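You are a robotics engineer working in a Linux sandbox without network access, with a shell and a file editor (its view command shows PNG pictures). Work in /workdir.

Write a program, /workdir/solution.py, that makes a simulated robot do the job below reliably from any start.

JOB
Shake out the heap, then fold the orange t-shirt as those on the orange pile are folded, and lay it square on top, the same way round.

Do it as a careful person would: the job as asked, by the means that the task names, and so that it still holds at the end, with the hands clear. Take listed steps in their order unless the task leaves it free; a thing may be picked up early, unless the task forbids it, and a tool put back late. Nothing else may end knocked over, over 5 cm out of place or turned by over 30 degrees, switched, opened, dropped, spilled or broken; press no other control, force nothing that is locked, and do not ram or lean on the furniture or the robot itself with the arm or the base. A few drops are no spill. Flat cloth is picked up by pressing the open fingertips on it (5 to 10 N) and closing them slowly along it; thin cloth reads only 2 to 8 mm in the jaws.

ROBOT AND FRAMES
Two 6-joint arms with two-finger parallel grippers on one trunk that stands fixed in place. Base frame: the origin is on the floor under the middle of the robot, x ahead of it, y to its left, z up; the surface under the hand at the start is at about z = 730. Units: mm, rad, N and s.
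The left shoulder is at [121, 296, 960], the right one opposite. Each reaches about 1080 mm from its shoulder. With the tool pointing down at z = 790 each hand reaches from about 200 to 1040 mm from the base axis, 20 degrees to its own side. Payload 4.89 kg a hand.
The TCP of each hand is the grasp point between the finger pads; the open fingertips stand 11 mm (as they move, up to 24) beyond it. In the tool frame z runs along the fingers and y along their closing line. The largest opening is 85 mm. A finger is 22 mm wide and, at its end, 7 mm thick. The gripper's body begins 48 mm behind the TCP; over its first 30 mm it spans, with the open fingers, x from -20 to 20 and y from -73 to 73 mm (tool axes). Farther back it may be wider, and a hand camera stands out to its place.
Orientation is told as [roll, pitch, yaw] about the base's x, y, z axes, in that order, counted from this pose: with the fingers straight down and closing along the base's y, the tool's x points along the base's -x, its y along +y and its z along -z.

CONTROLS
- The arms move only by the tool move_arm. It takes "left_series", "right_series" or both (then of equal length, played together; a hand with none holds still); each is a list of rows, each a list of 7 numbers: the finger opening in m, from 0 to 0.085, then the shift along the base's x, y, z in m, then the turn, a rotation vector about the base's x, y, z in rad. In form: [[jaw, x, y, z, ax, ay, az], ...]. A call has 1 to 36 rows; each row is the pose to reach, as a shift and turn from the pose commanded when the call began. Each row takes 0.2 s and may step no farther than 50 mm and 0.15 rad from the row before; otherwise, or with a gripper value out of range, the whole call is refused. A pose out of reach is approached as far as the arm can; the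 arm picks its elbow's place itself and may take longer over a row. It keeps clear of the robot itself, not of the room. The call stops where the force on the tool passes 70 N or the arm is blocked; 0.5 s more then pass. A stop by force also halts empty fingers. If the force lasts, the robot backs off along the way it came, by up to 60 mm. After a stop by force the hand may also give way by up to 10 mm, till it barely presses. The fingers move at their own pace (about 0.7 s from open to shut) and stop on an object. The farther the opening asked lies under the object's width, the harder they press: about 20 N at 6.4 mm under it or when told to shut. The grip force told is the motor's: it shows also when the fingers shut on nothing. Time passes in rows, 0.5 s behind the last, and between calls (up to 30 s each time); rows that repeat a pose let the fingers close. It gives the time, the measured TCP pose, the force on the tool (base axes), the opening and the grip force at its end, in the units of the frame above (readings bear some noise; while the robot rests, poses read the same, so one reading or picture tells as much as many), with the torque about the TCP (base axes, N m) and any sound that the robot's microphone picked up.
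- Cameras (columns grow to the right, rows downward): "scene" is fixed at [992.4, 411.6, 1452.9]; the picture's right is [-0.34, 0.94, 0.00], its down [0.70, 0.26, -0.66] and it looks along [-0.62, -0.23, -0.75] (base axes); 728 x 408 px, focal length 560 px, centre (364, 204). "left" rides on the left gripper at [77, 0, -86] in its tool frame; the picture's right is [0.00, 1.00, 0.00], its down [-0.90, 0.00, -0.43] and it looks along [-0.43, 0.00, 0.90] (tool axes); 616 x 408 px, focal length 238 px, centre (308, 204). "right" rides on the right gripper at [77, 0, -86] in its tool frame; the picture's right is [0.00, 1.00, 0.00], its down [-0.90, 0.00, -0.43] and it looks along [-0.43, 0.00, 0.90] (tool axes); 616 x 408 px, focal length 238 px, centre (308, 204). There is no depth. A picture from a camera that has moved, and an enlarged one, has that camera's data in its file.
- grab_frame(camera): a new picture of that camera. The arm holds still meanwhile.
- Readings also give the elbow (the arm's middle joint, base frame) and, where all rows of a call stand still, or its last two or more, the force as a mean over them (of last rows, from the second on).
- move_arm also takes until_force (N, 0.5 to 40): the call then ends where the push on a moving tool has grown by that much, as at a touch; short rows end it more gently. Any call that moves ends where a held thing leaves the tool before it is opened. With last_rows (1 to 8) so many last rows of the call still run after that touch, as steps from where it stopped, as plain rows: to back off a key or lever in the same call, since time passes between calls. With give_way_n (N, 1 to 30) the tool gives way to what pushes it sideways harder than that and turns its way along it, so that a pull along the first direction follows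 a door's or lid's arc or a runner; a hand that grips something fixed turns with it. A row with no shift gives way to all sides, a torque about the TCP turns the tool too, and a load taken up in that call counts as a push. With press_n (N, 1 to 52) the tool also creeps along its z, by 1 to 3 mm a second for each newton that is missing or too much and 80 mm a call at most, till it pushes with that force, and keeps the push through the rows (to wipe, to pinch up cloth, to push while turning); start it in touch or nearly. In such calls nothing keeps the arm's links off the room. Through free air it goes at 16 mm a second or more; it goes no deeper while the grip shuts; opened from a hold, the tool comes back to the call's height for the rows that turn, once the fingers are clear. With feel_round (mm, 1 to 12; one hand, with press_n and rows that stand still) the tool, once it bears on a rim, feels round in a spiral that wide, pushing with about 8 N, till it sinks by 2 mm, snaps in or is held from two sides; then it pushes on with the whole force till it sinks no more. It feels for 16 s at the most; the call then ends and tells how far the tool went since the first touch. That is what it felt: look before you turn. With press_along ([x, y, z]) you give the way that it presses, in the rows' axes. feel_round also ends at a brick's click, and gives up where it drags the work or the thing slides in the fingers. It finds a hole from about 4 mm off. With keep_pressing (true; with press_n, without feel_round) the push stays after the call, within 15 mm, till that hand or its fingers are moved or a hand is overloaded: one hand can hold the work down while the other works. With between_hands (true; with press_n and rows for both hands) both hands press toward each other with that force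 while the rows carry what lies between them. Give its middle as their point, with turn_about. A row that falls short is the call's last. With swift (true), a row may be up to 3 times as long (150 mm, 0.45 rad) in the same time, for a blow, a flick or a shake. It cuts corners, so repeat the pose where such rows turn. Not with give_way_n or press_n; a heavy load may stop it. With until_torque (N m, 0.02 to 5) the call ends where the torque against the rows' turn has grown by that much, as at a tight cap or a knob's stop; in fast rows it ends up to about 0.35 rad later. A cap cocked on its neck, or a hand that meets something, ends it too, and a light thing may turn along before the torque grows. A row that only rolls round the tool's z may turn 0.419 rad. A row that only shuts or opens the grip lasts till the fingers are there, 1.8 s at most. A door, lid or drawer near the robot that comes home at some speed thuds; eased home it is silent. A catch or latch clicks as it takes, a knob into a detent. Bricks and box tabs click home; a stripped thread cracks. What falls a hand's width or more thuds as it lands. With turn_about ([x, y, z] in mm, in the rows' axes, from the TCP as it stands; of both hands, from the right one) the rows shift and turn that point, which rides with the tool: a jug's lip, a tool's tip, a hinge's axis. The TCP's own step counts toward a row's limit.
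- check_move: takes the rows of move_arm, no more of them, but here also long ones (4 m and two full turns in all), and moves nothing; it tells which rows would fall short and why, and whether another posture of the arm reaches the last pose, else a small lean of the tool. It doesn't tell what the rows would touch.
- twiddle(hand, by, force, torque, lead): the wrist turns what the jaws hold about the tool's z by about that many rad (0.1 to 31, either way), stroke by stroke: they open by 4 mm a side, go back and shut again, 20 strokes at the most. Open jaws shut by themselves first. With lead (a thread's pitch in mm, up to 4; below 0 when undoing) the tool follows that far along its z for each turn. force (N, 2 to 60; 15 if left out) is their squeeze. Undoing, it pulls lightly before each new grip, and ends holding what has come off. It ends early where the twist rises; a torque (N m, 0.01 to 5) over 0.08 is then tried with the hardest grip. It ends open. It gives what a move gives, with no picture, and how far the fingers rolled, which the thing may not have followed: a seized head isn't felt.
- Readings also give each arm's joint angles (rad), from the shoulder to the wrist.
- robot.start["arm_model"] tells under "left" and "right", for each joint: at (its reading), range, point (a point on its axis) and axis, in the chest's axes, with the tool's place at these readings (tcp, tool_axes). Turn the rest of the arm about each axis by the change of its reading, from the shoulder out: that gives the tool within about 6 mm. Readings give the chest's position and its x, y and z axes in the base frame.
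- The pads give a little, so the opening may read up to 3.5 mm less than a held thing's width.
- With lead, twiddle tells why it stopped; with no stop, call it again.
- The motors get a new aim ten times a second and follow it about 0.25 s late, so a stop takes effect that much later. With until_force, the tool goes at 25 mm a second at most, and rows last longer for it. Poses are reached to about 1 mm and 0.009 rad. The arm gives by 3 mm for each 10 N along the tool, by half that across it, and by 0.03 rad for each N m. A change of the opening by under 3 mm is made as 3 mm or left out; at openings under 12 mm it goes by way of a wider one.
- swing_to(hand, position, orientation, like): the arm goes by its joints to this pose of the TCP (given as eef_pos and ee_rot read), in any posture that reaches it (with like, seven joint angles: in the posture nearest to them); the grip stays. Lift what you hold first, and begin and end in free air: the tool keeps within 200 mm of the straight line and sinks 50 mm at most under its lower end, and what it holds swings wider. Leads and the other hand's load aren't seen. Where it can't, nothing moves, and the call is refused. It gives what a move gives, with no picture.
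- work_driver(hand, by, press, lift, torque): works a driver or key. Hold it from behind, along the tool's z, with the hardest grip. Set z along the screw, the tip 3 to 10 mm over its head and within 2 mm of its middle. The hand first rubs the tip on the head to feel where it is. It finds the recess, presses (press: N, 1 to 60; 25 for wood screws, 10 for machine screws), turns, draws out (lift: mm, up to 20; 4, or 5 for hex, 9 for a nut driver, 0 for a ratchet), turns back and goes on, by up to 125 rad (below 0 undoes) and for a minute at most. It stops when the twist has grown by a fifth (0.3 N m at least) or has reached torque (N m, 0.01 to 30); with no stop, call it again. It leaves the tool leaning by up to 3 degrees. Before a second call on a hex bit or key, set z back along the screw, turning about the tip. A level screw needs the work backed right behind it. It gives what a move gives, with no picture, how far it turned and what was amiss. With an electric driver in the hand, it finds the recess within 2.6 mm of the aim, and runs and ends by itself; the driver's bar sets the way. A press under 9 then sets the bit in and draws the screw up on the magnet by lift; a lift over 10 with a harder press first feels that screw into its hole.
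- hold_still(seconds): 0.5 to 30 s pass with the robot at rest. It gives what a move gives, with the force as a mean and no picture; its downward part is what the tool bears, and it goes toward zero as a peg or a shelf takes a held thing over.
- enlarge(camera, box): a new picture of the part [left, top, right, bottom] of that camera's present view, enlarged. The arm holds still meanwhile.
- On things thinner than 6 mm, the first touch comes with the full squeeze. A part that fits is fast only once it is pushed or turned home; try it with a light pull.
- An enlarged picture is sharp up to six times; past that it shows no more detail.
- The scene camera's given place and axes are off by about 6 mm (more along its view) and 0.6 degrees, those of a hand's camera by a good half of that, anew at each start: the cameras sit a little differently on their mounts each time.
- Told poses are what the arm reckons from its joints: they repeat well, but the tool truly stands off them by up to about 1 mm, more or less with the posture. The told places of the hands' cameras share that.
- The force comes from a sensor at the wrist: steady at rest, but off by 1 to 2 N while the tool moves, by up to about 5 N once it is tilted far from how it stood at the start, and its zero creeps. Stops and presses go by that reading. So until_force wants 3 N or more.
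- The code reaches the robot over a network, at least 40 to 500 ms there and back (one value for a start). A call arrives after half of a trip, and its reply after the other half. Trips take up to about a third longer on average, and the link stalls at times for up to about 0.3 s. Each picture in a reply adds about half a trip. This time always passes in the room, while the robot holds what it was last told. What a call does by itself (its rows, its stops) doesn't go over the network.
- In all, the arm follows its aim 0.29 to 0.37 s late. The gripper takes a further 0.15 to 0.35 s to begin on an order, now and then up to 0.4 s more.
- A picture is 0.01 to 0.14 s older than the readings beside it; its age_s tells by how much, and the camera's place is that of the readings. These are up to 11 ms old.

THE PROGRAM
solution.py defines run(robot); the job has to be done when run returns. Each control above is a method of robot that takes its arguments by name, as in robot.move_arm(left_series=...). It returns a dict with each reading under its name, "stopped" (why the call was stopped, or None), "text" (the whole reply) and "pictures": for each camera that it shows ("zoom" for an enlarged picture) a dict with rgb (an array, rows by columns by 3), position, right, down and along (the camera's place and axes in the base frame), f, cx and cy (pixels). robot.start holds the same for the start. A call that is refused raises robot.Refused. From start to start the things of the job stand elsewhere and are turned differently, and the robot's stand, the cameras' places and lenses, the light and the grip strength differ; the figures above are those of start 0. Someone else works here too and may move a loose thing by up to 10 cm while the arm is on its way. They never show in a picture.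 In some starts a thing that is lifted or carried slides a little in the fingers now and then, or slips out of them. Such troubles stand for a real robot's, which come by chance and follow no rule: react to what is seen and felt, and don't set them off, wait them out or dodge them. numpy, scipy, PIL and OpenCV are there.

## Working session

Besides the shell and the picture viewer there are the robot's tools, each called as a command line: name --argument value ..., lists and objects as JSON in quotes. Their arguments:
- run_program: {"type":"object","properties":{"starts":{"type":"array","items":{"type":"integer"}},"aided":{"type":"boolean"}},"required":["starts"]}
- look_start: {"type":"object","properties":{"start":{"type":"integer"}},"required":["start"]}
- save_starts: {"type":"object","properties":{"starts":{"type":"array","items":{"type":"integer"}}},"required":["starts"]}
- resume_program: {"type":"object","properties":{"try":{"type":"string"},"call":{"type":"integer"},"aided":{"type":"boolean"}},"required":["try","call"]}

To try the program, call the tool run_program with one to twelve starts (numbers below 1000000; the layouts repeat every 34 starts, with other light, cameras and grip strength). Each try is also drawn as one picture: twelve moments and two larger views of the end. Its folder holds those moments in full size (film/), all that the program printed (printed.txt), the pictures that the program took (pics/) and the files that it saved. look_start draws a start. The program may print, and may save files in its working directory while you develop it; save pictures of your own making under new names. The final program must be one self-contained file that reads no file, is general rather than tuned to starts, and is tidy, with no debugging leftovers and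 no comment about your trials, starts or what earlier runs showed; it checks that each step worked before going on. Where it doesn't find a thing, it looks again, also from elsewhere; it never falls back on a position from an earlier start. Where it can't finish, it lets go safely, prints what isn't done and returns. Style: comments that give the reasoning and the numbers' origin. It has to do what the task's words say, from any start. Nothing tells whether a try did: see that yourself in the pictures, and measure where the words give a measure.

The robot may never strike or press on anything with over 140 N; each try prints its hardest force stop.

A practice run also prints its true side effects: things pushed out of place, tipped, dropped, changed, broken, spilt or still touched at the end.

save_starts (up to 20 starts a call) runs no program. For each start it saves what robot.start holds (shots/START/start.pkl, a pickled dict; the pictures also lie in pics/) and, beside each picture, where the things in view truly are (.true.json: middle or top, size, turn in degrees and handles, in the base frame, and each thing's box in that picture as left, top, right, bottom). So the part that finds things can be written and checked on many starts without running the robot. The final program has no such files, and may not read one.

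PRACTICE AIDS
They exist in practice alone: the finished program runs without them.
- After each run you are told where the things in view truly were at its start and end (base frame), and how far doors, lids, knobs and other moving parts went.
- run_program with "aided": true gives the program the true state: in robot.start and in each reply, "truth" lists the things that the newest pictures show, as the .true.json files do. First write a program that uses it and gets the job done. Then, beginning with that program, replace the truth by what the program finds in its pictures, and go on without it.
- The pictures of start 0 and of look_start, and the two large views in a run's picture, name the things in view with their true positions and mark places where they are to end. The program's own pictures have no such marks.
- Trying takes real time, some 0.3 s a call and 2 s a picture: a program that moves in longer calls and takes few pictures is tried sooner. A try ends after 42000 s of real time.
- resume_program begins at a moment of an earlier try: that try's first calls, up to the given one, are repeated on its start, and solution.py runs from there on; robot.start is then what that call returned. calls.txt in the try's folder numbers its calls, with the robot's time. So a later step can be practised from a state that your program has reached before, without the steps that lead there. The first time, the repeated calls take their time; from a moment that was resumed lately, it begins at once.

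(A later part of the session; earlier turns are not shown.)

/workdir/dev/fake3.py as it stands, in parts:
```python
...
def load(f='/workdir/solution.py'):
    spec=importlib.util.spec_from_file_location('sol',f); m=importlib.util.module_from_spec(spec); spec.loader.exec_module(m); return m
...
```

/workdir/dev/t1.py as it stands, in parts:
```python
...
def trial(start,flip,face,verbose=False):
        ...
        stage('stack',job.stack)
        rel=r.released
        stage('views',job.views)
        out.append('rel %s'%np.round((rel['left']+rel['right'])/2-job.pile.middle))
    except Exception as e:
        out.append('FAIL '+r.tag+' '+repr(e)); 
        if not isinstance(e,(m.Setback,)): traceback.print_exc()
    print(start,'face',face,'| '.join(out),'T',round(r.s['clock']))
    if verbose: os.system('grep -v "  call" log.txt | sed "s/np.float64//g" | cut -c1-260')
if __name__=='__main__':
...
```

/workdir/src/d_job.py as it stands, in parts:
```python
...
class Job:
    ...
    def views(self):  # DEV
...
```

View /workdir/view/b.png

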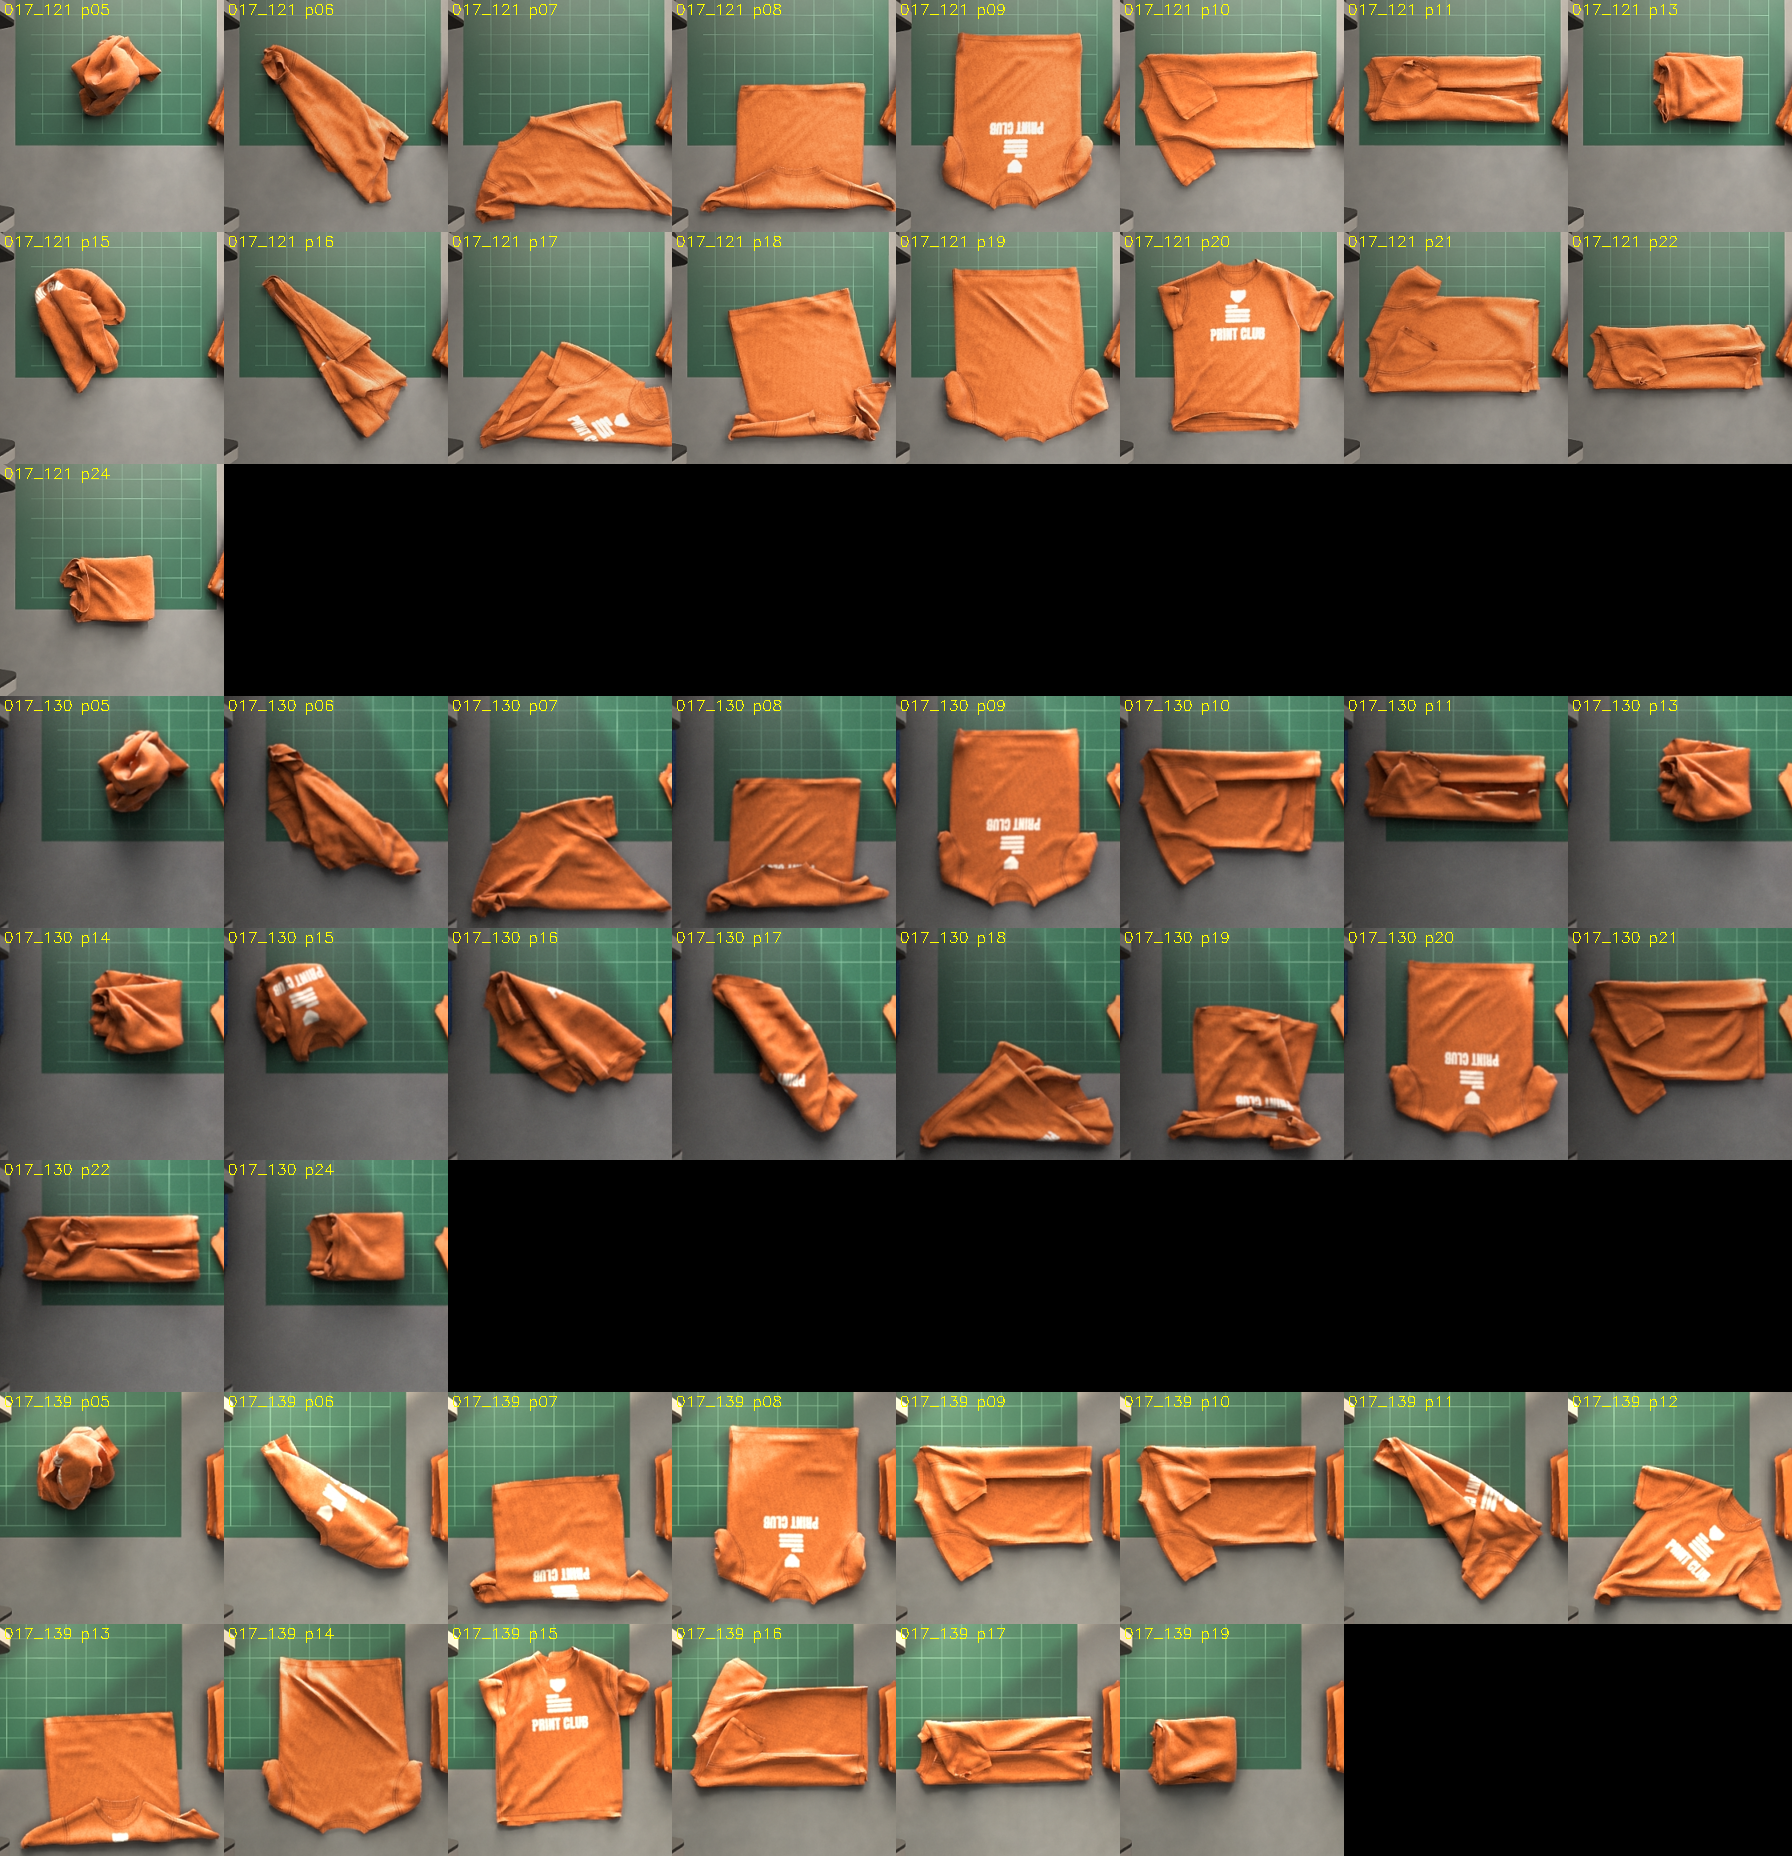

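View /workdir/view/a.png

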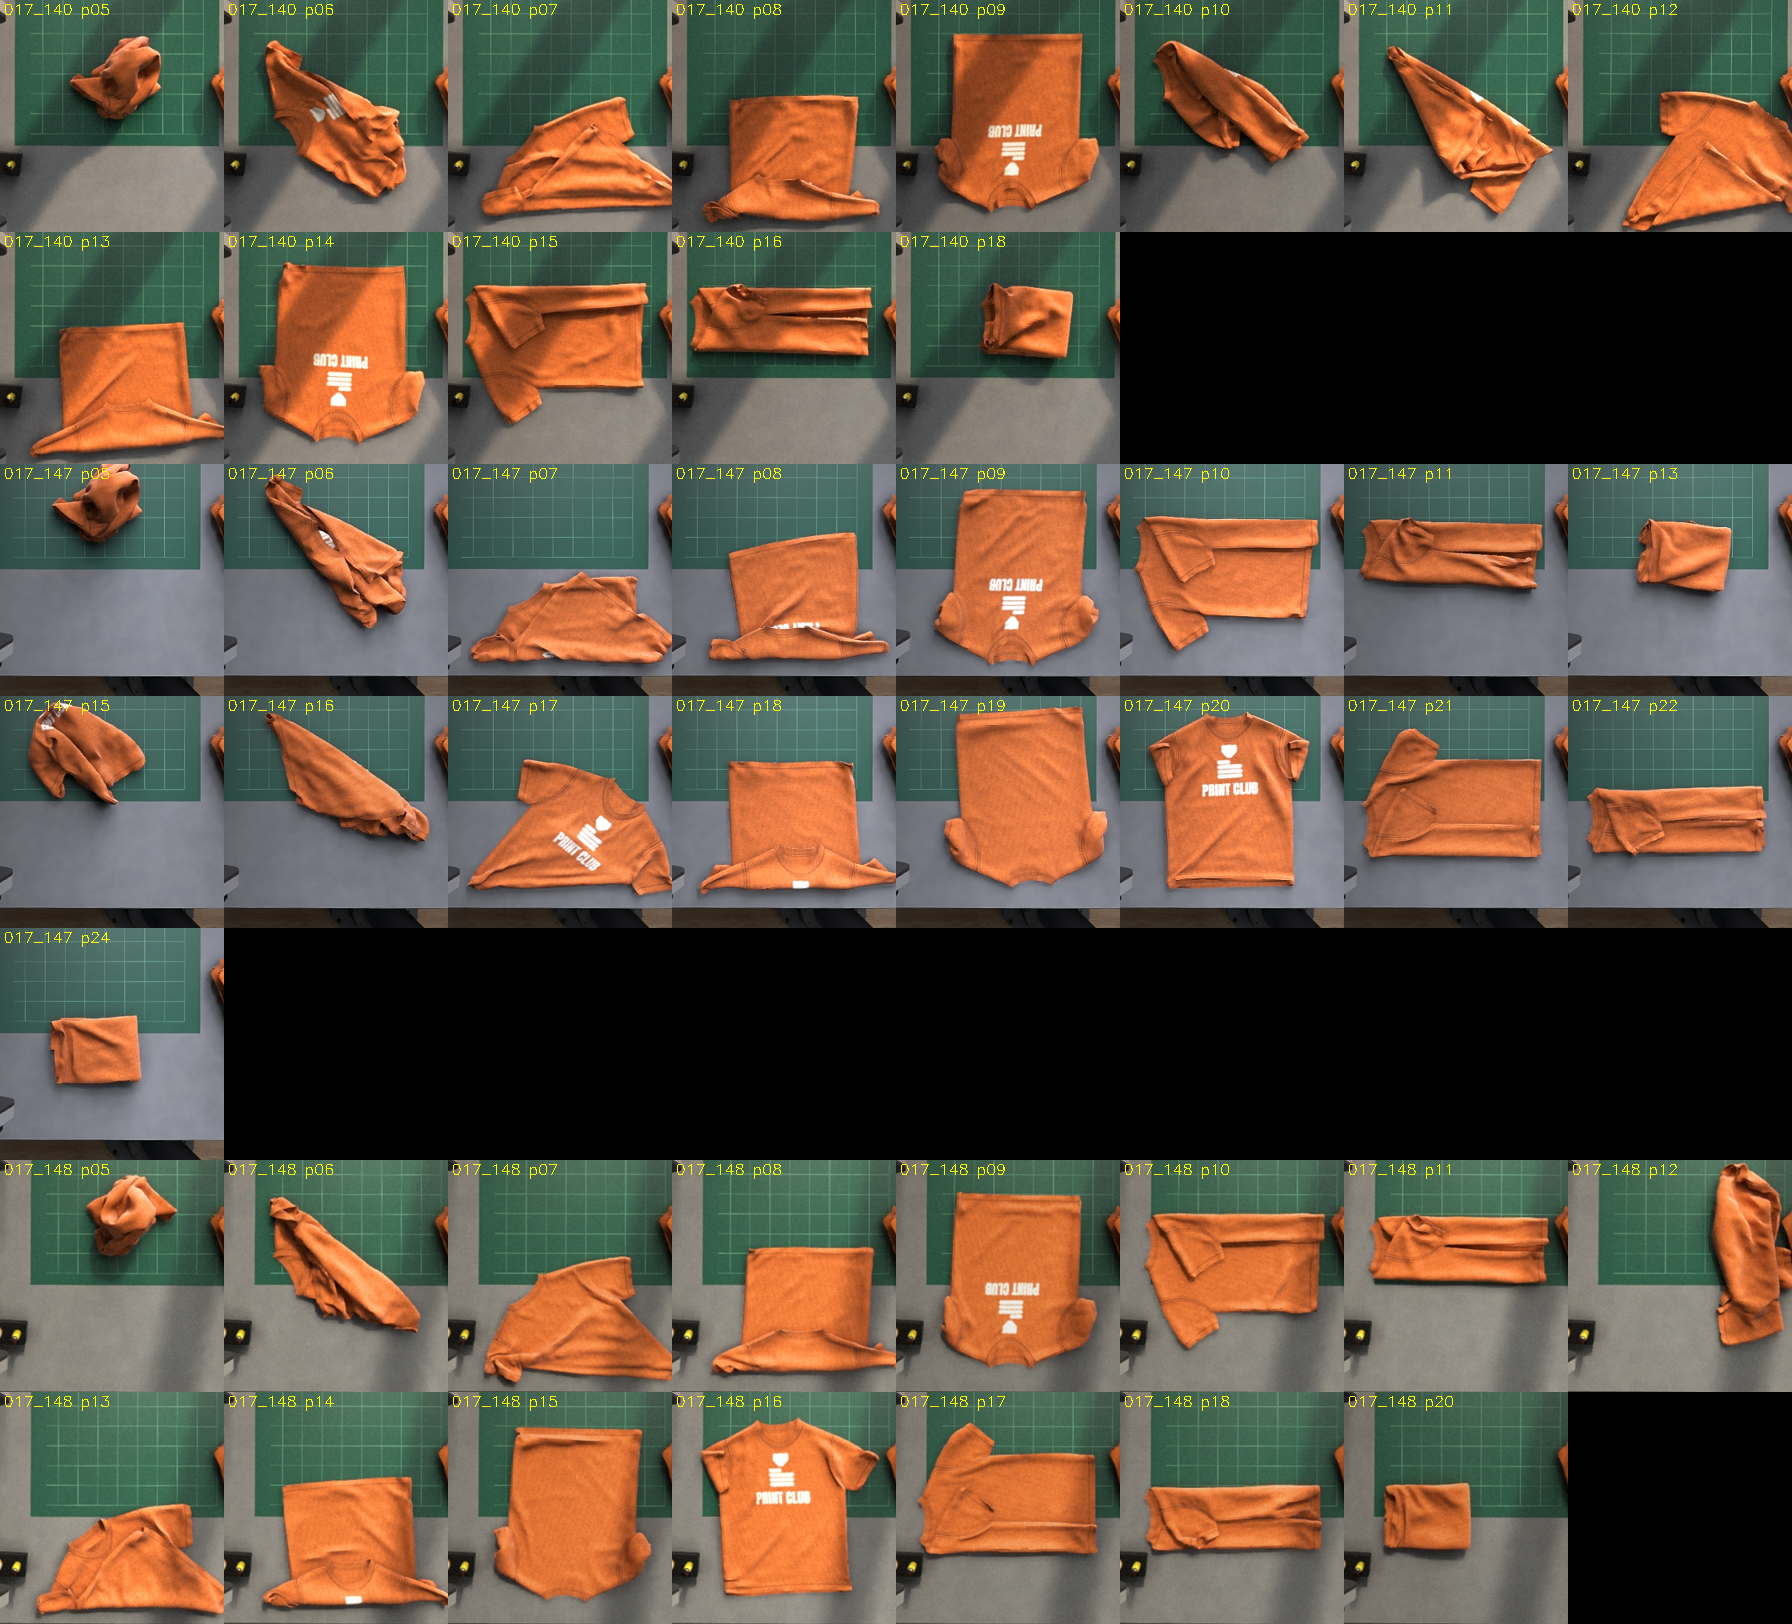

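```bash
cd /workdir; grep -A9 "^HALF 450" runs/017_start148/log.txt | sed 's/np.float64//g; s/array//g' | cut -c1-520; echo; grep -A8 "^PACK 224" runs/017_start140/log.txt | cut -c1-250; echo;  grep -B9 -A8 "^PACK 240" runs/017_start130/log.txt | cut -c1-250; echo; grep -h -A2 "^PACK" runs/017_start{121,139,147,148}/log.txt | cut -c1-250; echo; grep -h -A4 "^HALF" runs/017_start{121,130}/log.txt | sed 's/np.float64//g; s/array//g'| cut -c1-250; grep -h "^pile?" runs/017_start{130,148,121}/log.txt
```

```text
HALF 450.1 168.2 0.9 {'left': ([684.95758376, 133.8692545 ]), 'right': ([556.49017493, 139.88200208])} {'left': ((-0.02726610903050375), (-0.20000000000000007)), 'right': ((-0.02726610903050375), (0.19999999999999984))}
   SHORT left [686.1, 133.8, 748.1] [688.9, 132.5, 756.1]  2.456, 1.695, 0.724]; right_elbow: [288.9, -213.0, 1251.8]; left joints allow a turn about the tool's z of: [3.142, -2.793]; right joints allow a turn about the tool's z of: [2.269, -3.665]; chest position: [-0.3, 0.1, 960.0]; chest axes: [[1.0, 0.0, 0.0004], [0.0, 1.0, 0.0001], [-0.0004, -0.0001, 1.0]]
  call 58 t=149.2 dt=3.2 real 22  l [689.0, 133.0, 756.0] o=42.8 r [553.0, 140.0, 744.0] o=40.3
  call 59 t=152.3 dt=3.1 real 130  l [686.0, 134.0, 745.0] o=0.0 r [556.0, 140.0, 734.0] o=2.3 [-0.9, 0.4, -0.3] [-0.9, -0.2, 6.2]
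  call 60 t=154.7 dt=2.4 real 108  l [686.0, 133.0, 748.0] o=50.4
  call 61 t=158.2 dt=3.5 real 145  l [684.0, 133.0, 736.0] o=0.0 [-0.1, 0.0, 6.9]
  call 62 t=160.3 dt=2.1 real 70  l [685.0, 134.0, 746.0] o=60.5
  call 63 t=163.1 dt=2.8 real 93  l [685.0, 134.0, 742.0] o=0.0 [-0.6, 0.1, -0.2]
ROUND the fingers shut on nothing
  call 64 t=165.2 dt=2.1 real 55  l [685.0, 134.0, 743.0] o=39.7

PACK 224.7 175.2 0.9
  call 106 t=294.1 dt=4.2 real 33  l [673.0, 271.0, 755.0] o=44.4 r [555.0, 283.0, 755.0] o=44.0
  call 107 t=298.2 dt=4.1 real 139  l [671.0, 271.0, 740.0] o=0.0 r [561.0, 282.0, 741.0] o=3.2 [-1.1, 1.5, 7.0] [-1.8, 0.1, 5.9]
  call 108 t=300.3 dt=2.1 real 73  l [673.0, 270.0, 756.0] o=53.6
  call 109 t=302.8 dt=2.5 real 93  l [671.0, 271.0, 746.0] o=0.0 [-1.1, 0.5, 1.1]
  call 110 t=305.1 dt=2.3 real 88  l [674.0, 270.0, 758.0] o=63.9
  call 111 t=307.6 dt=2.5 real 68  l [672.0, 271.0, 748.0] o=0.0 [-0.9, 0.6, 0.9]
ROUND the fingers shut on nothing
SETBACK Traceback (most recent call last):

travel 397.2 pull 170
  call 131 t=343.4 dt=5.4 real 106  l [689.0, 459.0, 751.0] o=1.6 r [561.0, 453.0, 752.0] o=1.6
  call 132 t=346.5 dt=3.1 real 36  l [689.0, 483.0, 806.0] o=29.6 r [561.0, 478.0, 807.0] o=30.4
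  call 133 t=349.8 dt=3.3 real 6  l [591.0, 91.0, 1135.0] o=84.8 r [350.0, -320.0, 978.0] o=40.8
picture 23 []
pile? [581.0, 45.0] [1.0, -0.0] 252.0 280.0 73.7 [532.5, 19.4] 7728
  call 135 t=352.9 dt=3.1 real 5  l [544.0, 604.0, 1235.0] o=85.1 r [351.0, -322.0, 978.0] o=40.8
picture 24 []
look: area 37856.0 print 0 wall 704.0
PACK 240.0 170.0 0.9
  call 137 t=356.6 dt=3.7 real 25  l [690.0, 278.0, 755.0] o=44.0 r [570.0, 277.0, 757.0] o=43.5
  call 138 t=362.3 dt=5.7 real 121  l [687.0, 278.0, 739.0] o=0.0 r [575.0, 277.0, 740.0] o=0.0 [0.5, 0.6, 8.1] [-1.1, -0.1, 5.3]
  call 139 t=364.5 dt=2.2 real 34  l [689.0, 279.0, 755.0] o=54.1 r [570.0, 277.0, 757.0] o=54.1
  call 140 t=367.8 dt=3.3 real 64  l [686.0, 279.0, 739.0] o=1.9 r [573.0, 277.0, 747.0] o=0.0 [-0.1, -0.1, 6.9] [0.6, -1.0, 1.5]
  call 141 t=370.0 dt=2.2 real 47  r [569.0, 277.0, 759.0] o=64.3
  call 142 t=372.7 dt=2.7 real 64  r [570.0, 277.0, 753.0] o=0.0 [-0.4, -0.8, 1.5]
ROUND the fingers shut on nothing
SETBACK Traceback (most recent call last):

PACK 219.9 172.7 0.9
  call 66 t=168.0 dt=3.6 real 42  l [679.0, 274.0, 755.0] o=44.0 r [564.0, 278.0, 754.0] o=44.4
  call 67 t=171.9 dt=3.9 real 187  l [676.0, 274.0, 741.0] o=4.4 r [570.0, 278.0, 741.0] o=4.4 [0.8, 0.3, 6.8] [-0.2, 0.4, 5.7]
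--
PACK 229.6 163.3 0.9
  call 145 t=384.2 dt=3.0 real 15  l [592.0, 332.0, 756.0] o=44.0 r [480.0, 327.0, 756.0] o=44.4
  call 146 t=388.9 dt=4.7 real 107  l [590.0, 331.0, 743.0] o=4.8 r [486.0, 327.0, 740.0] o=4.8 [1.6, -0.1, 6.9] [-1.9, -0.2, 5.6]
--
PACK 220.4 163.1 0.9
  call 105 t=283.6 dt=3.8 real 24  l [592.0, 329.0, 756.0] o=44.5 r [478.0, 326.0, 756.0] o=43.7
  call 106 t=288.5 dt=4.9 real 115  l [589.0, 329.0, 744.0] o=5.7 r [483.0, 327.0, 741.0] o=2.9 [0.3, 0.1, 6.9] [-0.6, 0.6, 6.2]
--
PACK 228.3 168.6 0.9
  call 66 t=164.2 dt=2.9 real 14  l [661.0, 260.0, 755.0] o=44.5 r [550.0, 277.0, 755.0] o=44.1
  call 67 t=168.0 dt=3.8 real 249  l [660.0, 260.0, 741.0] o=1.9 r [557.0, 275.0, 740.0] o=5.3 [0.5, -1.3, 6.3] [-2.0, -1.1, 6.6]
--
PACK 220.4 167.5 0.9
  call 143 t=372.0 dt=3.8 real 25  l [604.0, 323.0, 755.0] o=43.7 r [490.0, 314.0, 756.0] o=44.1
  call 144 t=375.7 dt=3.7 real 72  l [601.0, 323.0, 740.0] o=6.5 r [496.0, 315.0, 740.0] o=6.1 [0.2, 0.8, 7.0] [-0.5, -0.1, 6.3]
--
PACK 214.0 166.0 0.9
  call 123 t=330.5 dt=3.2 real 15  l [595.0, 330.0, 756.0] o=44.1 r [478.0, 328.0, 756.0] o=44.1
  call 124 t=334.4 dt=3.9 real 86  l [592.0, 331.0, 742.0] o=5.2 r [484.0, 328.0, 744.0] o=5.2 [-1.6, 0.5, 4.9] [-0.8, 0.1, 6.3]

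HALF 440.2 166.6 0.9 {'left': ([688.97638967, 217.96913265]), 'right': ([558.52637165, 221.9719452 ])} {'left': ((-0.0062497732881432455), (-0.20000000000000007)), 'right': ((-0.0062497732881432455), (0.19999999999999984))}
  call 58 t=147.0 dt=2.9 real 22  l [690.0, 218.0, 746.0] o=39.6 r [556.0, 221.0, 744.0] o=38.5
  call 59 t=149.7 dt=2.7 real 115  l [688.0, 218.0, 735.0] o=3.3 r [560.0, 221.0, 734.0] o=3.3 [1.8, 0.4, 7.8] [-1.8, 0.1, 7.2]
travel 395.2 pull 170
  call 60 t=155.9 dt=6.2 real 266  l [688.0, 442.0, 751.0] o=3.3 r [561.0, 446.0, 750.0] o=3.3
--
HALF 442.4 162.7 0.9 {'left': ([591.03643617, 230.01873794]), 'right': ([475.09755376, 224.00691548])} {'left': ((0.006097485726723306), (-0.20000000000000007)), 'right': ((0.006097485726723306), (0.2999999999999998))}
  call 135 t=356.8 dt=3.6 real 19  l [592.0, 230.0, 743.0] o=40.3 r [473.0, 223.0, 745.0] o=40.0
  call 136 t=359.5 dt=2.7 real 39  l [590.0, 230.0, 735.0] o=3.3 r [476.0, 224.0, 736.0] o=0.0 [0.1, 2.4, 6.9] [-1.7, 0.7, 7.1]
  call 137 t=361.4 dt=1.9 real 32  r [473.0, 224.0, 746.0] o=49.6
  call 138 t=367.9 dt=6.5 real 122  r [477.0, 224.0, 736.0] o=2.2 [-0.7, -0.7, 7.2]
--
HALF 449.5 170.7 0.9 {'left': ([682.00823239, 230.16240201]), 'right': ([549.68213854, 231.86725172])} {'left': ((-0.03844259717723908), (-0.20000000000000007)), 'right': ((-0.03844259717723908), (0.19999999999999984))}
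  call 58 t=142.9 dt=2.9 real 17  l [682.0, 230.0, 746.0] o=40.0 r [547.0, 232.0, 745.0] o=40.8
  call 59 t=147.0 dt=4.1 real 170  l [680.0, 230.0, 734.0] o=3.2 r [550.0, 232.0, 734.0] o=1.3 [-0.5, 1.8, 6.8] [-0.9, -0.3, 5.7]
travel 408.3 pull 190
  call 60 t=152.4 dt=5.4 real 272  l [688.0, 448.0, 751.0] o=3.5 r [559.0, 450.0, 752.0] o=1.3
--
HALF 444.0 168.0 0.9 {'left': ([691., 232.]), 'right': ([560.88, 226.  ])} {'left': ((0.0), (-0.20000000000000007)), 'right': ((0.0), (0.19999999999999984))}
  call 129 t=334.2 dt=2.8 real 15  l [691.0, 232.0, 746.0] o=40.3 r [559.0, 226.0, 744.0] o=40.3
  call 130 t=338.0 dt=3.8 real 78  l [690.0, 232.0, 735.0] o=1.6 r [560.0, 226.0, 736.0] o=1.6 [0.4, -0.1, 6.5] [-0.4, -0.2, 5.7]
travel 397.2 pull 170
  call 131 t=343.4 dt=5.4 real 106  l [689.0, 459.0, 751.0] o=1.6 r [561.0, 453.0, 752.0] o=1.6
pile? [592.5, 74.1] [0.9, 0.4] 229.4 187.9 89.8 [543.4, 48.0] 7168
pile? [591.6, 69.4] [0.9, 0.4] 223.4 181.4 91.0 [544.2, 48.6] 6908
pile? [582.0, 46.0] [1.0, -0.0] 250.0 278.0 74.4 [531.7, 18.8] 7372
pile? [581.0, 45.0] [1.0, -0.0] 252.0 280.0 73.7 [532.5, 19.4] 7728
pile? [639.1, -1.3] [0.9, 0.3] 227.1 191.7 90.0 [590.3, -22.8] 5448
pile? [639.9, -6.7] [0.9, 0.3] 221.5 181.6 90.7 [592.1, -23.1] 5204
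pile? [629.4, -22.4] [1.0, 0.3] 231.3 199.9 88.0 [576.4, -40.1] 5128
pile? [588.8, 64.5] [0.9, -0.4] 222.3 186.6 91.0 [541.9, 80.6] 6000
pile? [589.7, 59.0] [0.9, -0.4] 220.6 180.5 91.1 [542.4, 79.6] 6844
pile? [589.4, 59.4] [0.9, -0.4] 219.4 180.1 91.3 [543.0, 79.6] 6048
pile? [590.3, 56.9] [0.9, -0.4] 220.6 185.1 90.5 [541.6, 71.9] 6840
```

```bash
cd /workdir; cat > dev/fin2.py <<'E'
"""Per stack: the close top picture, the hanging pack and the side views."""
import pickle,cv2,numpy as np,sys,glob
rows=[]
for d in sys.argv[1:]:
    for f in sorted(glob.glob(d+'/views*.pkl')):
        n=int(f[-6:-4]); V=pickle.load(open(f,'rb'))
        a=cv2.resize(pickle.load(open(d+'/p%02d.pkl'%n,'rb'))['rgb'],(616,408))[:,90:526].copy()
        cv2.putText(a,d[5:]+' %d'%n,(5,20),0,0.7,(255,255,0),2)
        hs=[h for h in sorted(glob.glob(d+'/hang*.pkl')) if int(h[-6:-4])<n]
        ims=[a]+([pickle.load(open(hs[-1],'rb'))['rgb'][:,:436]] if hs else [])+[cv2.resize(v,(616,408))[:,90:526] for v in V[1:]]
        while len(ims)<4: ims.append(np.zeros_like(a))
        rows.append(np.hstack(ims))
cv2.imwrite('view/a.png',cv2.resize(np.vstack(rows),None,fx=0.8,fy=0.8,interpolation=cv2.INTER_AREA)[...,::-1])
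E
python3 dev/fin2.py runs/017_start*
```

```text
(no output)
```

View /workdir/view/a.png

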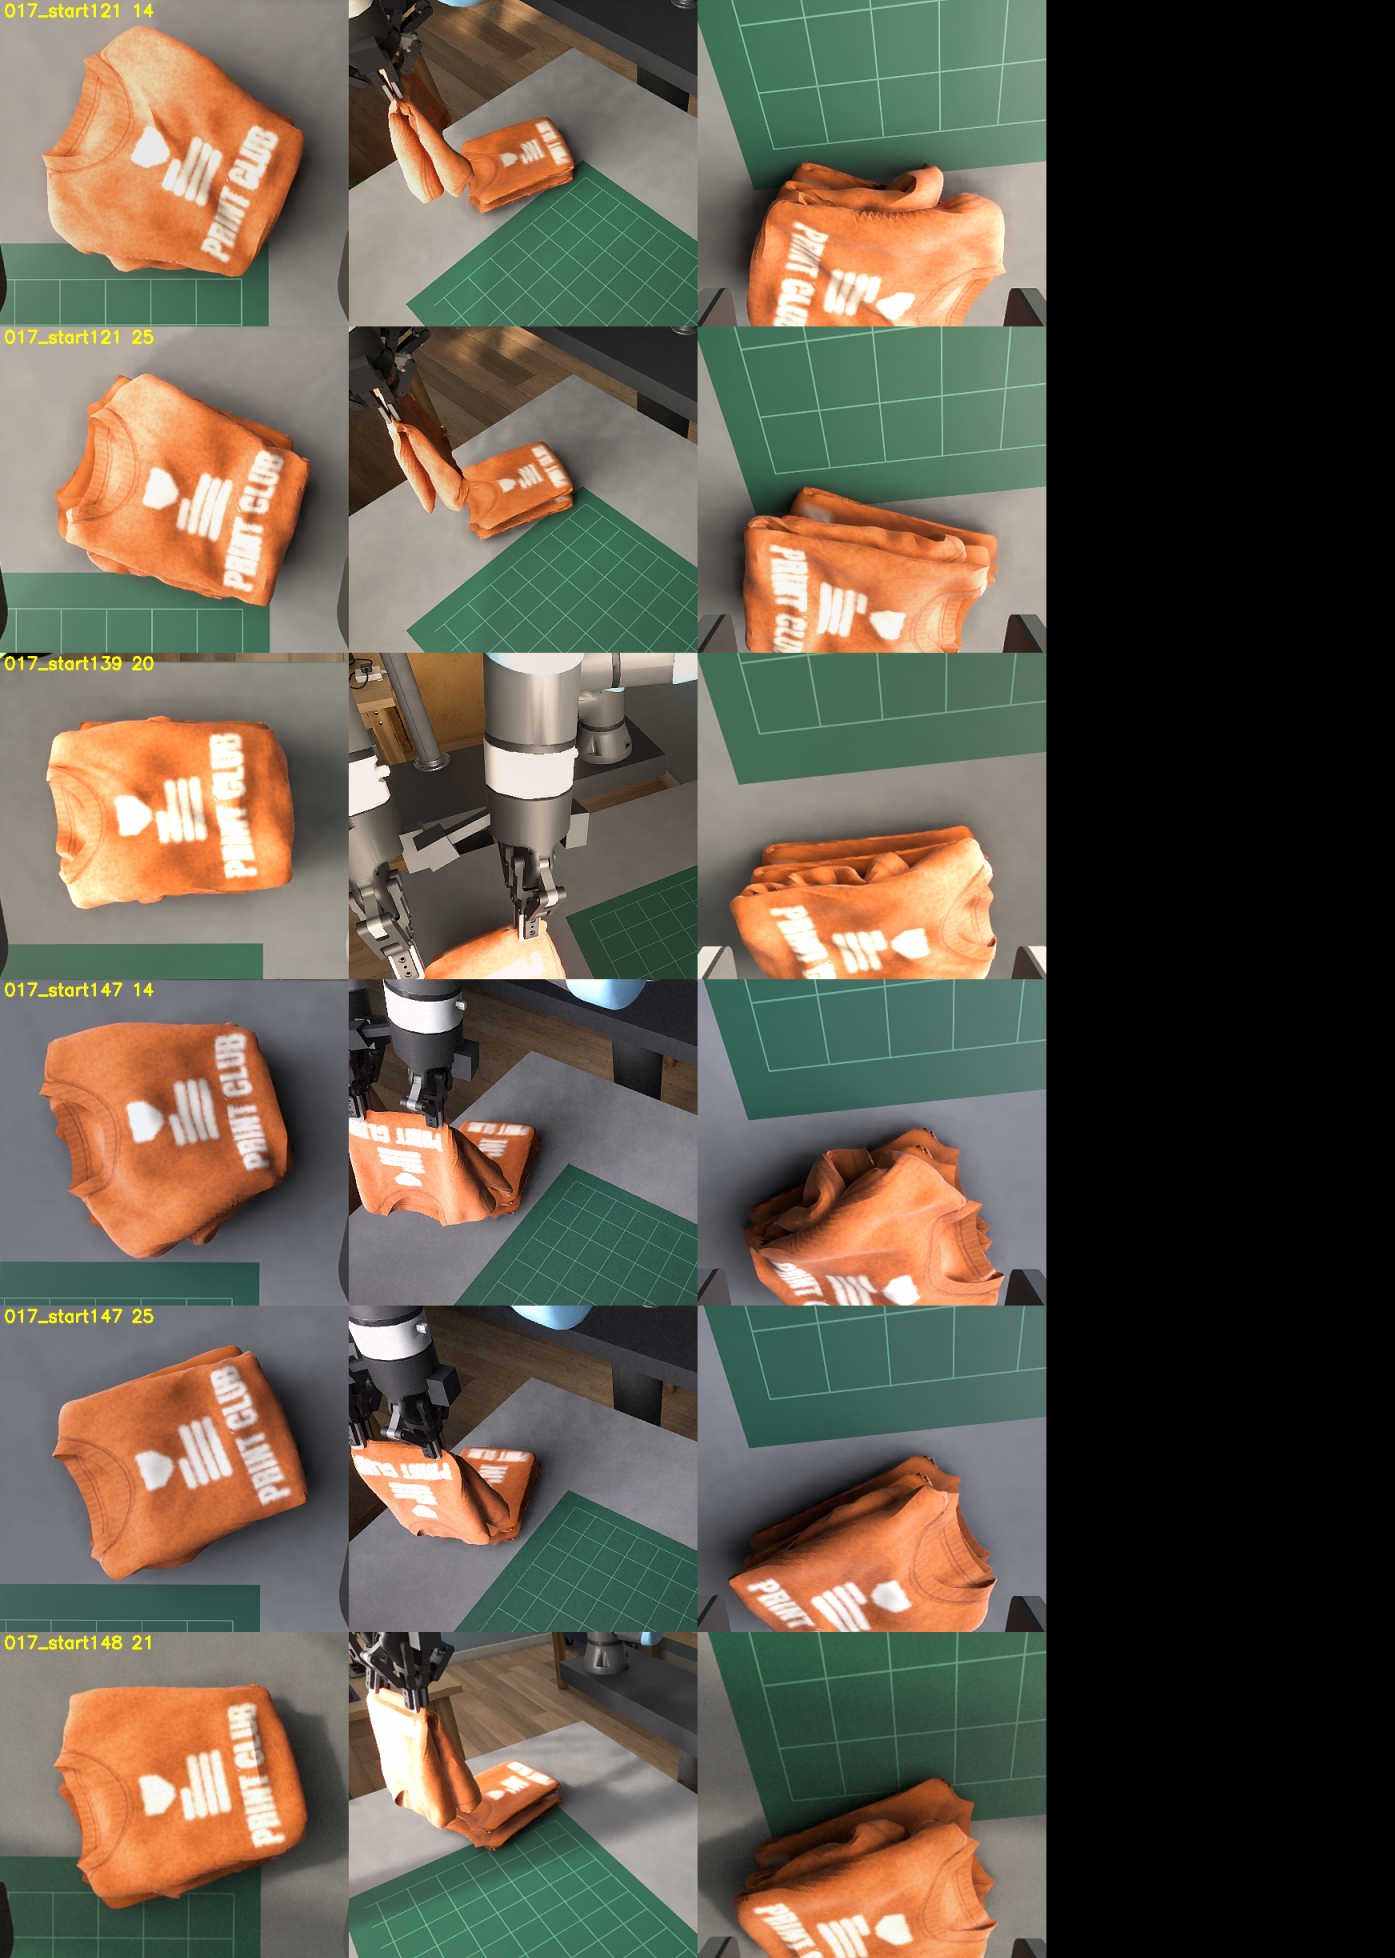

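```bash
cd /workdir; python3 dev/zoom.py 245 3 runs/017_start121/p1{0,1,3}.pkl runs/017_start121/p2{1,2,4}.pkl runs/017_start147/p1{0,1,3}.pkl runs/017_start147/p2{1,2,4}.pkl
```

```text
(no output)
```

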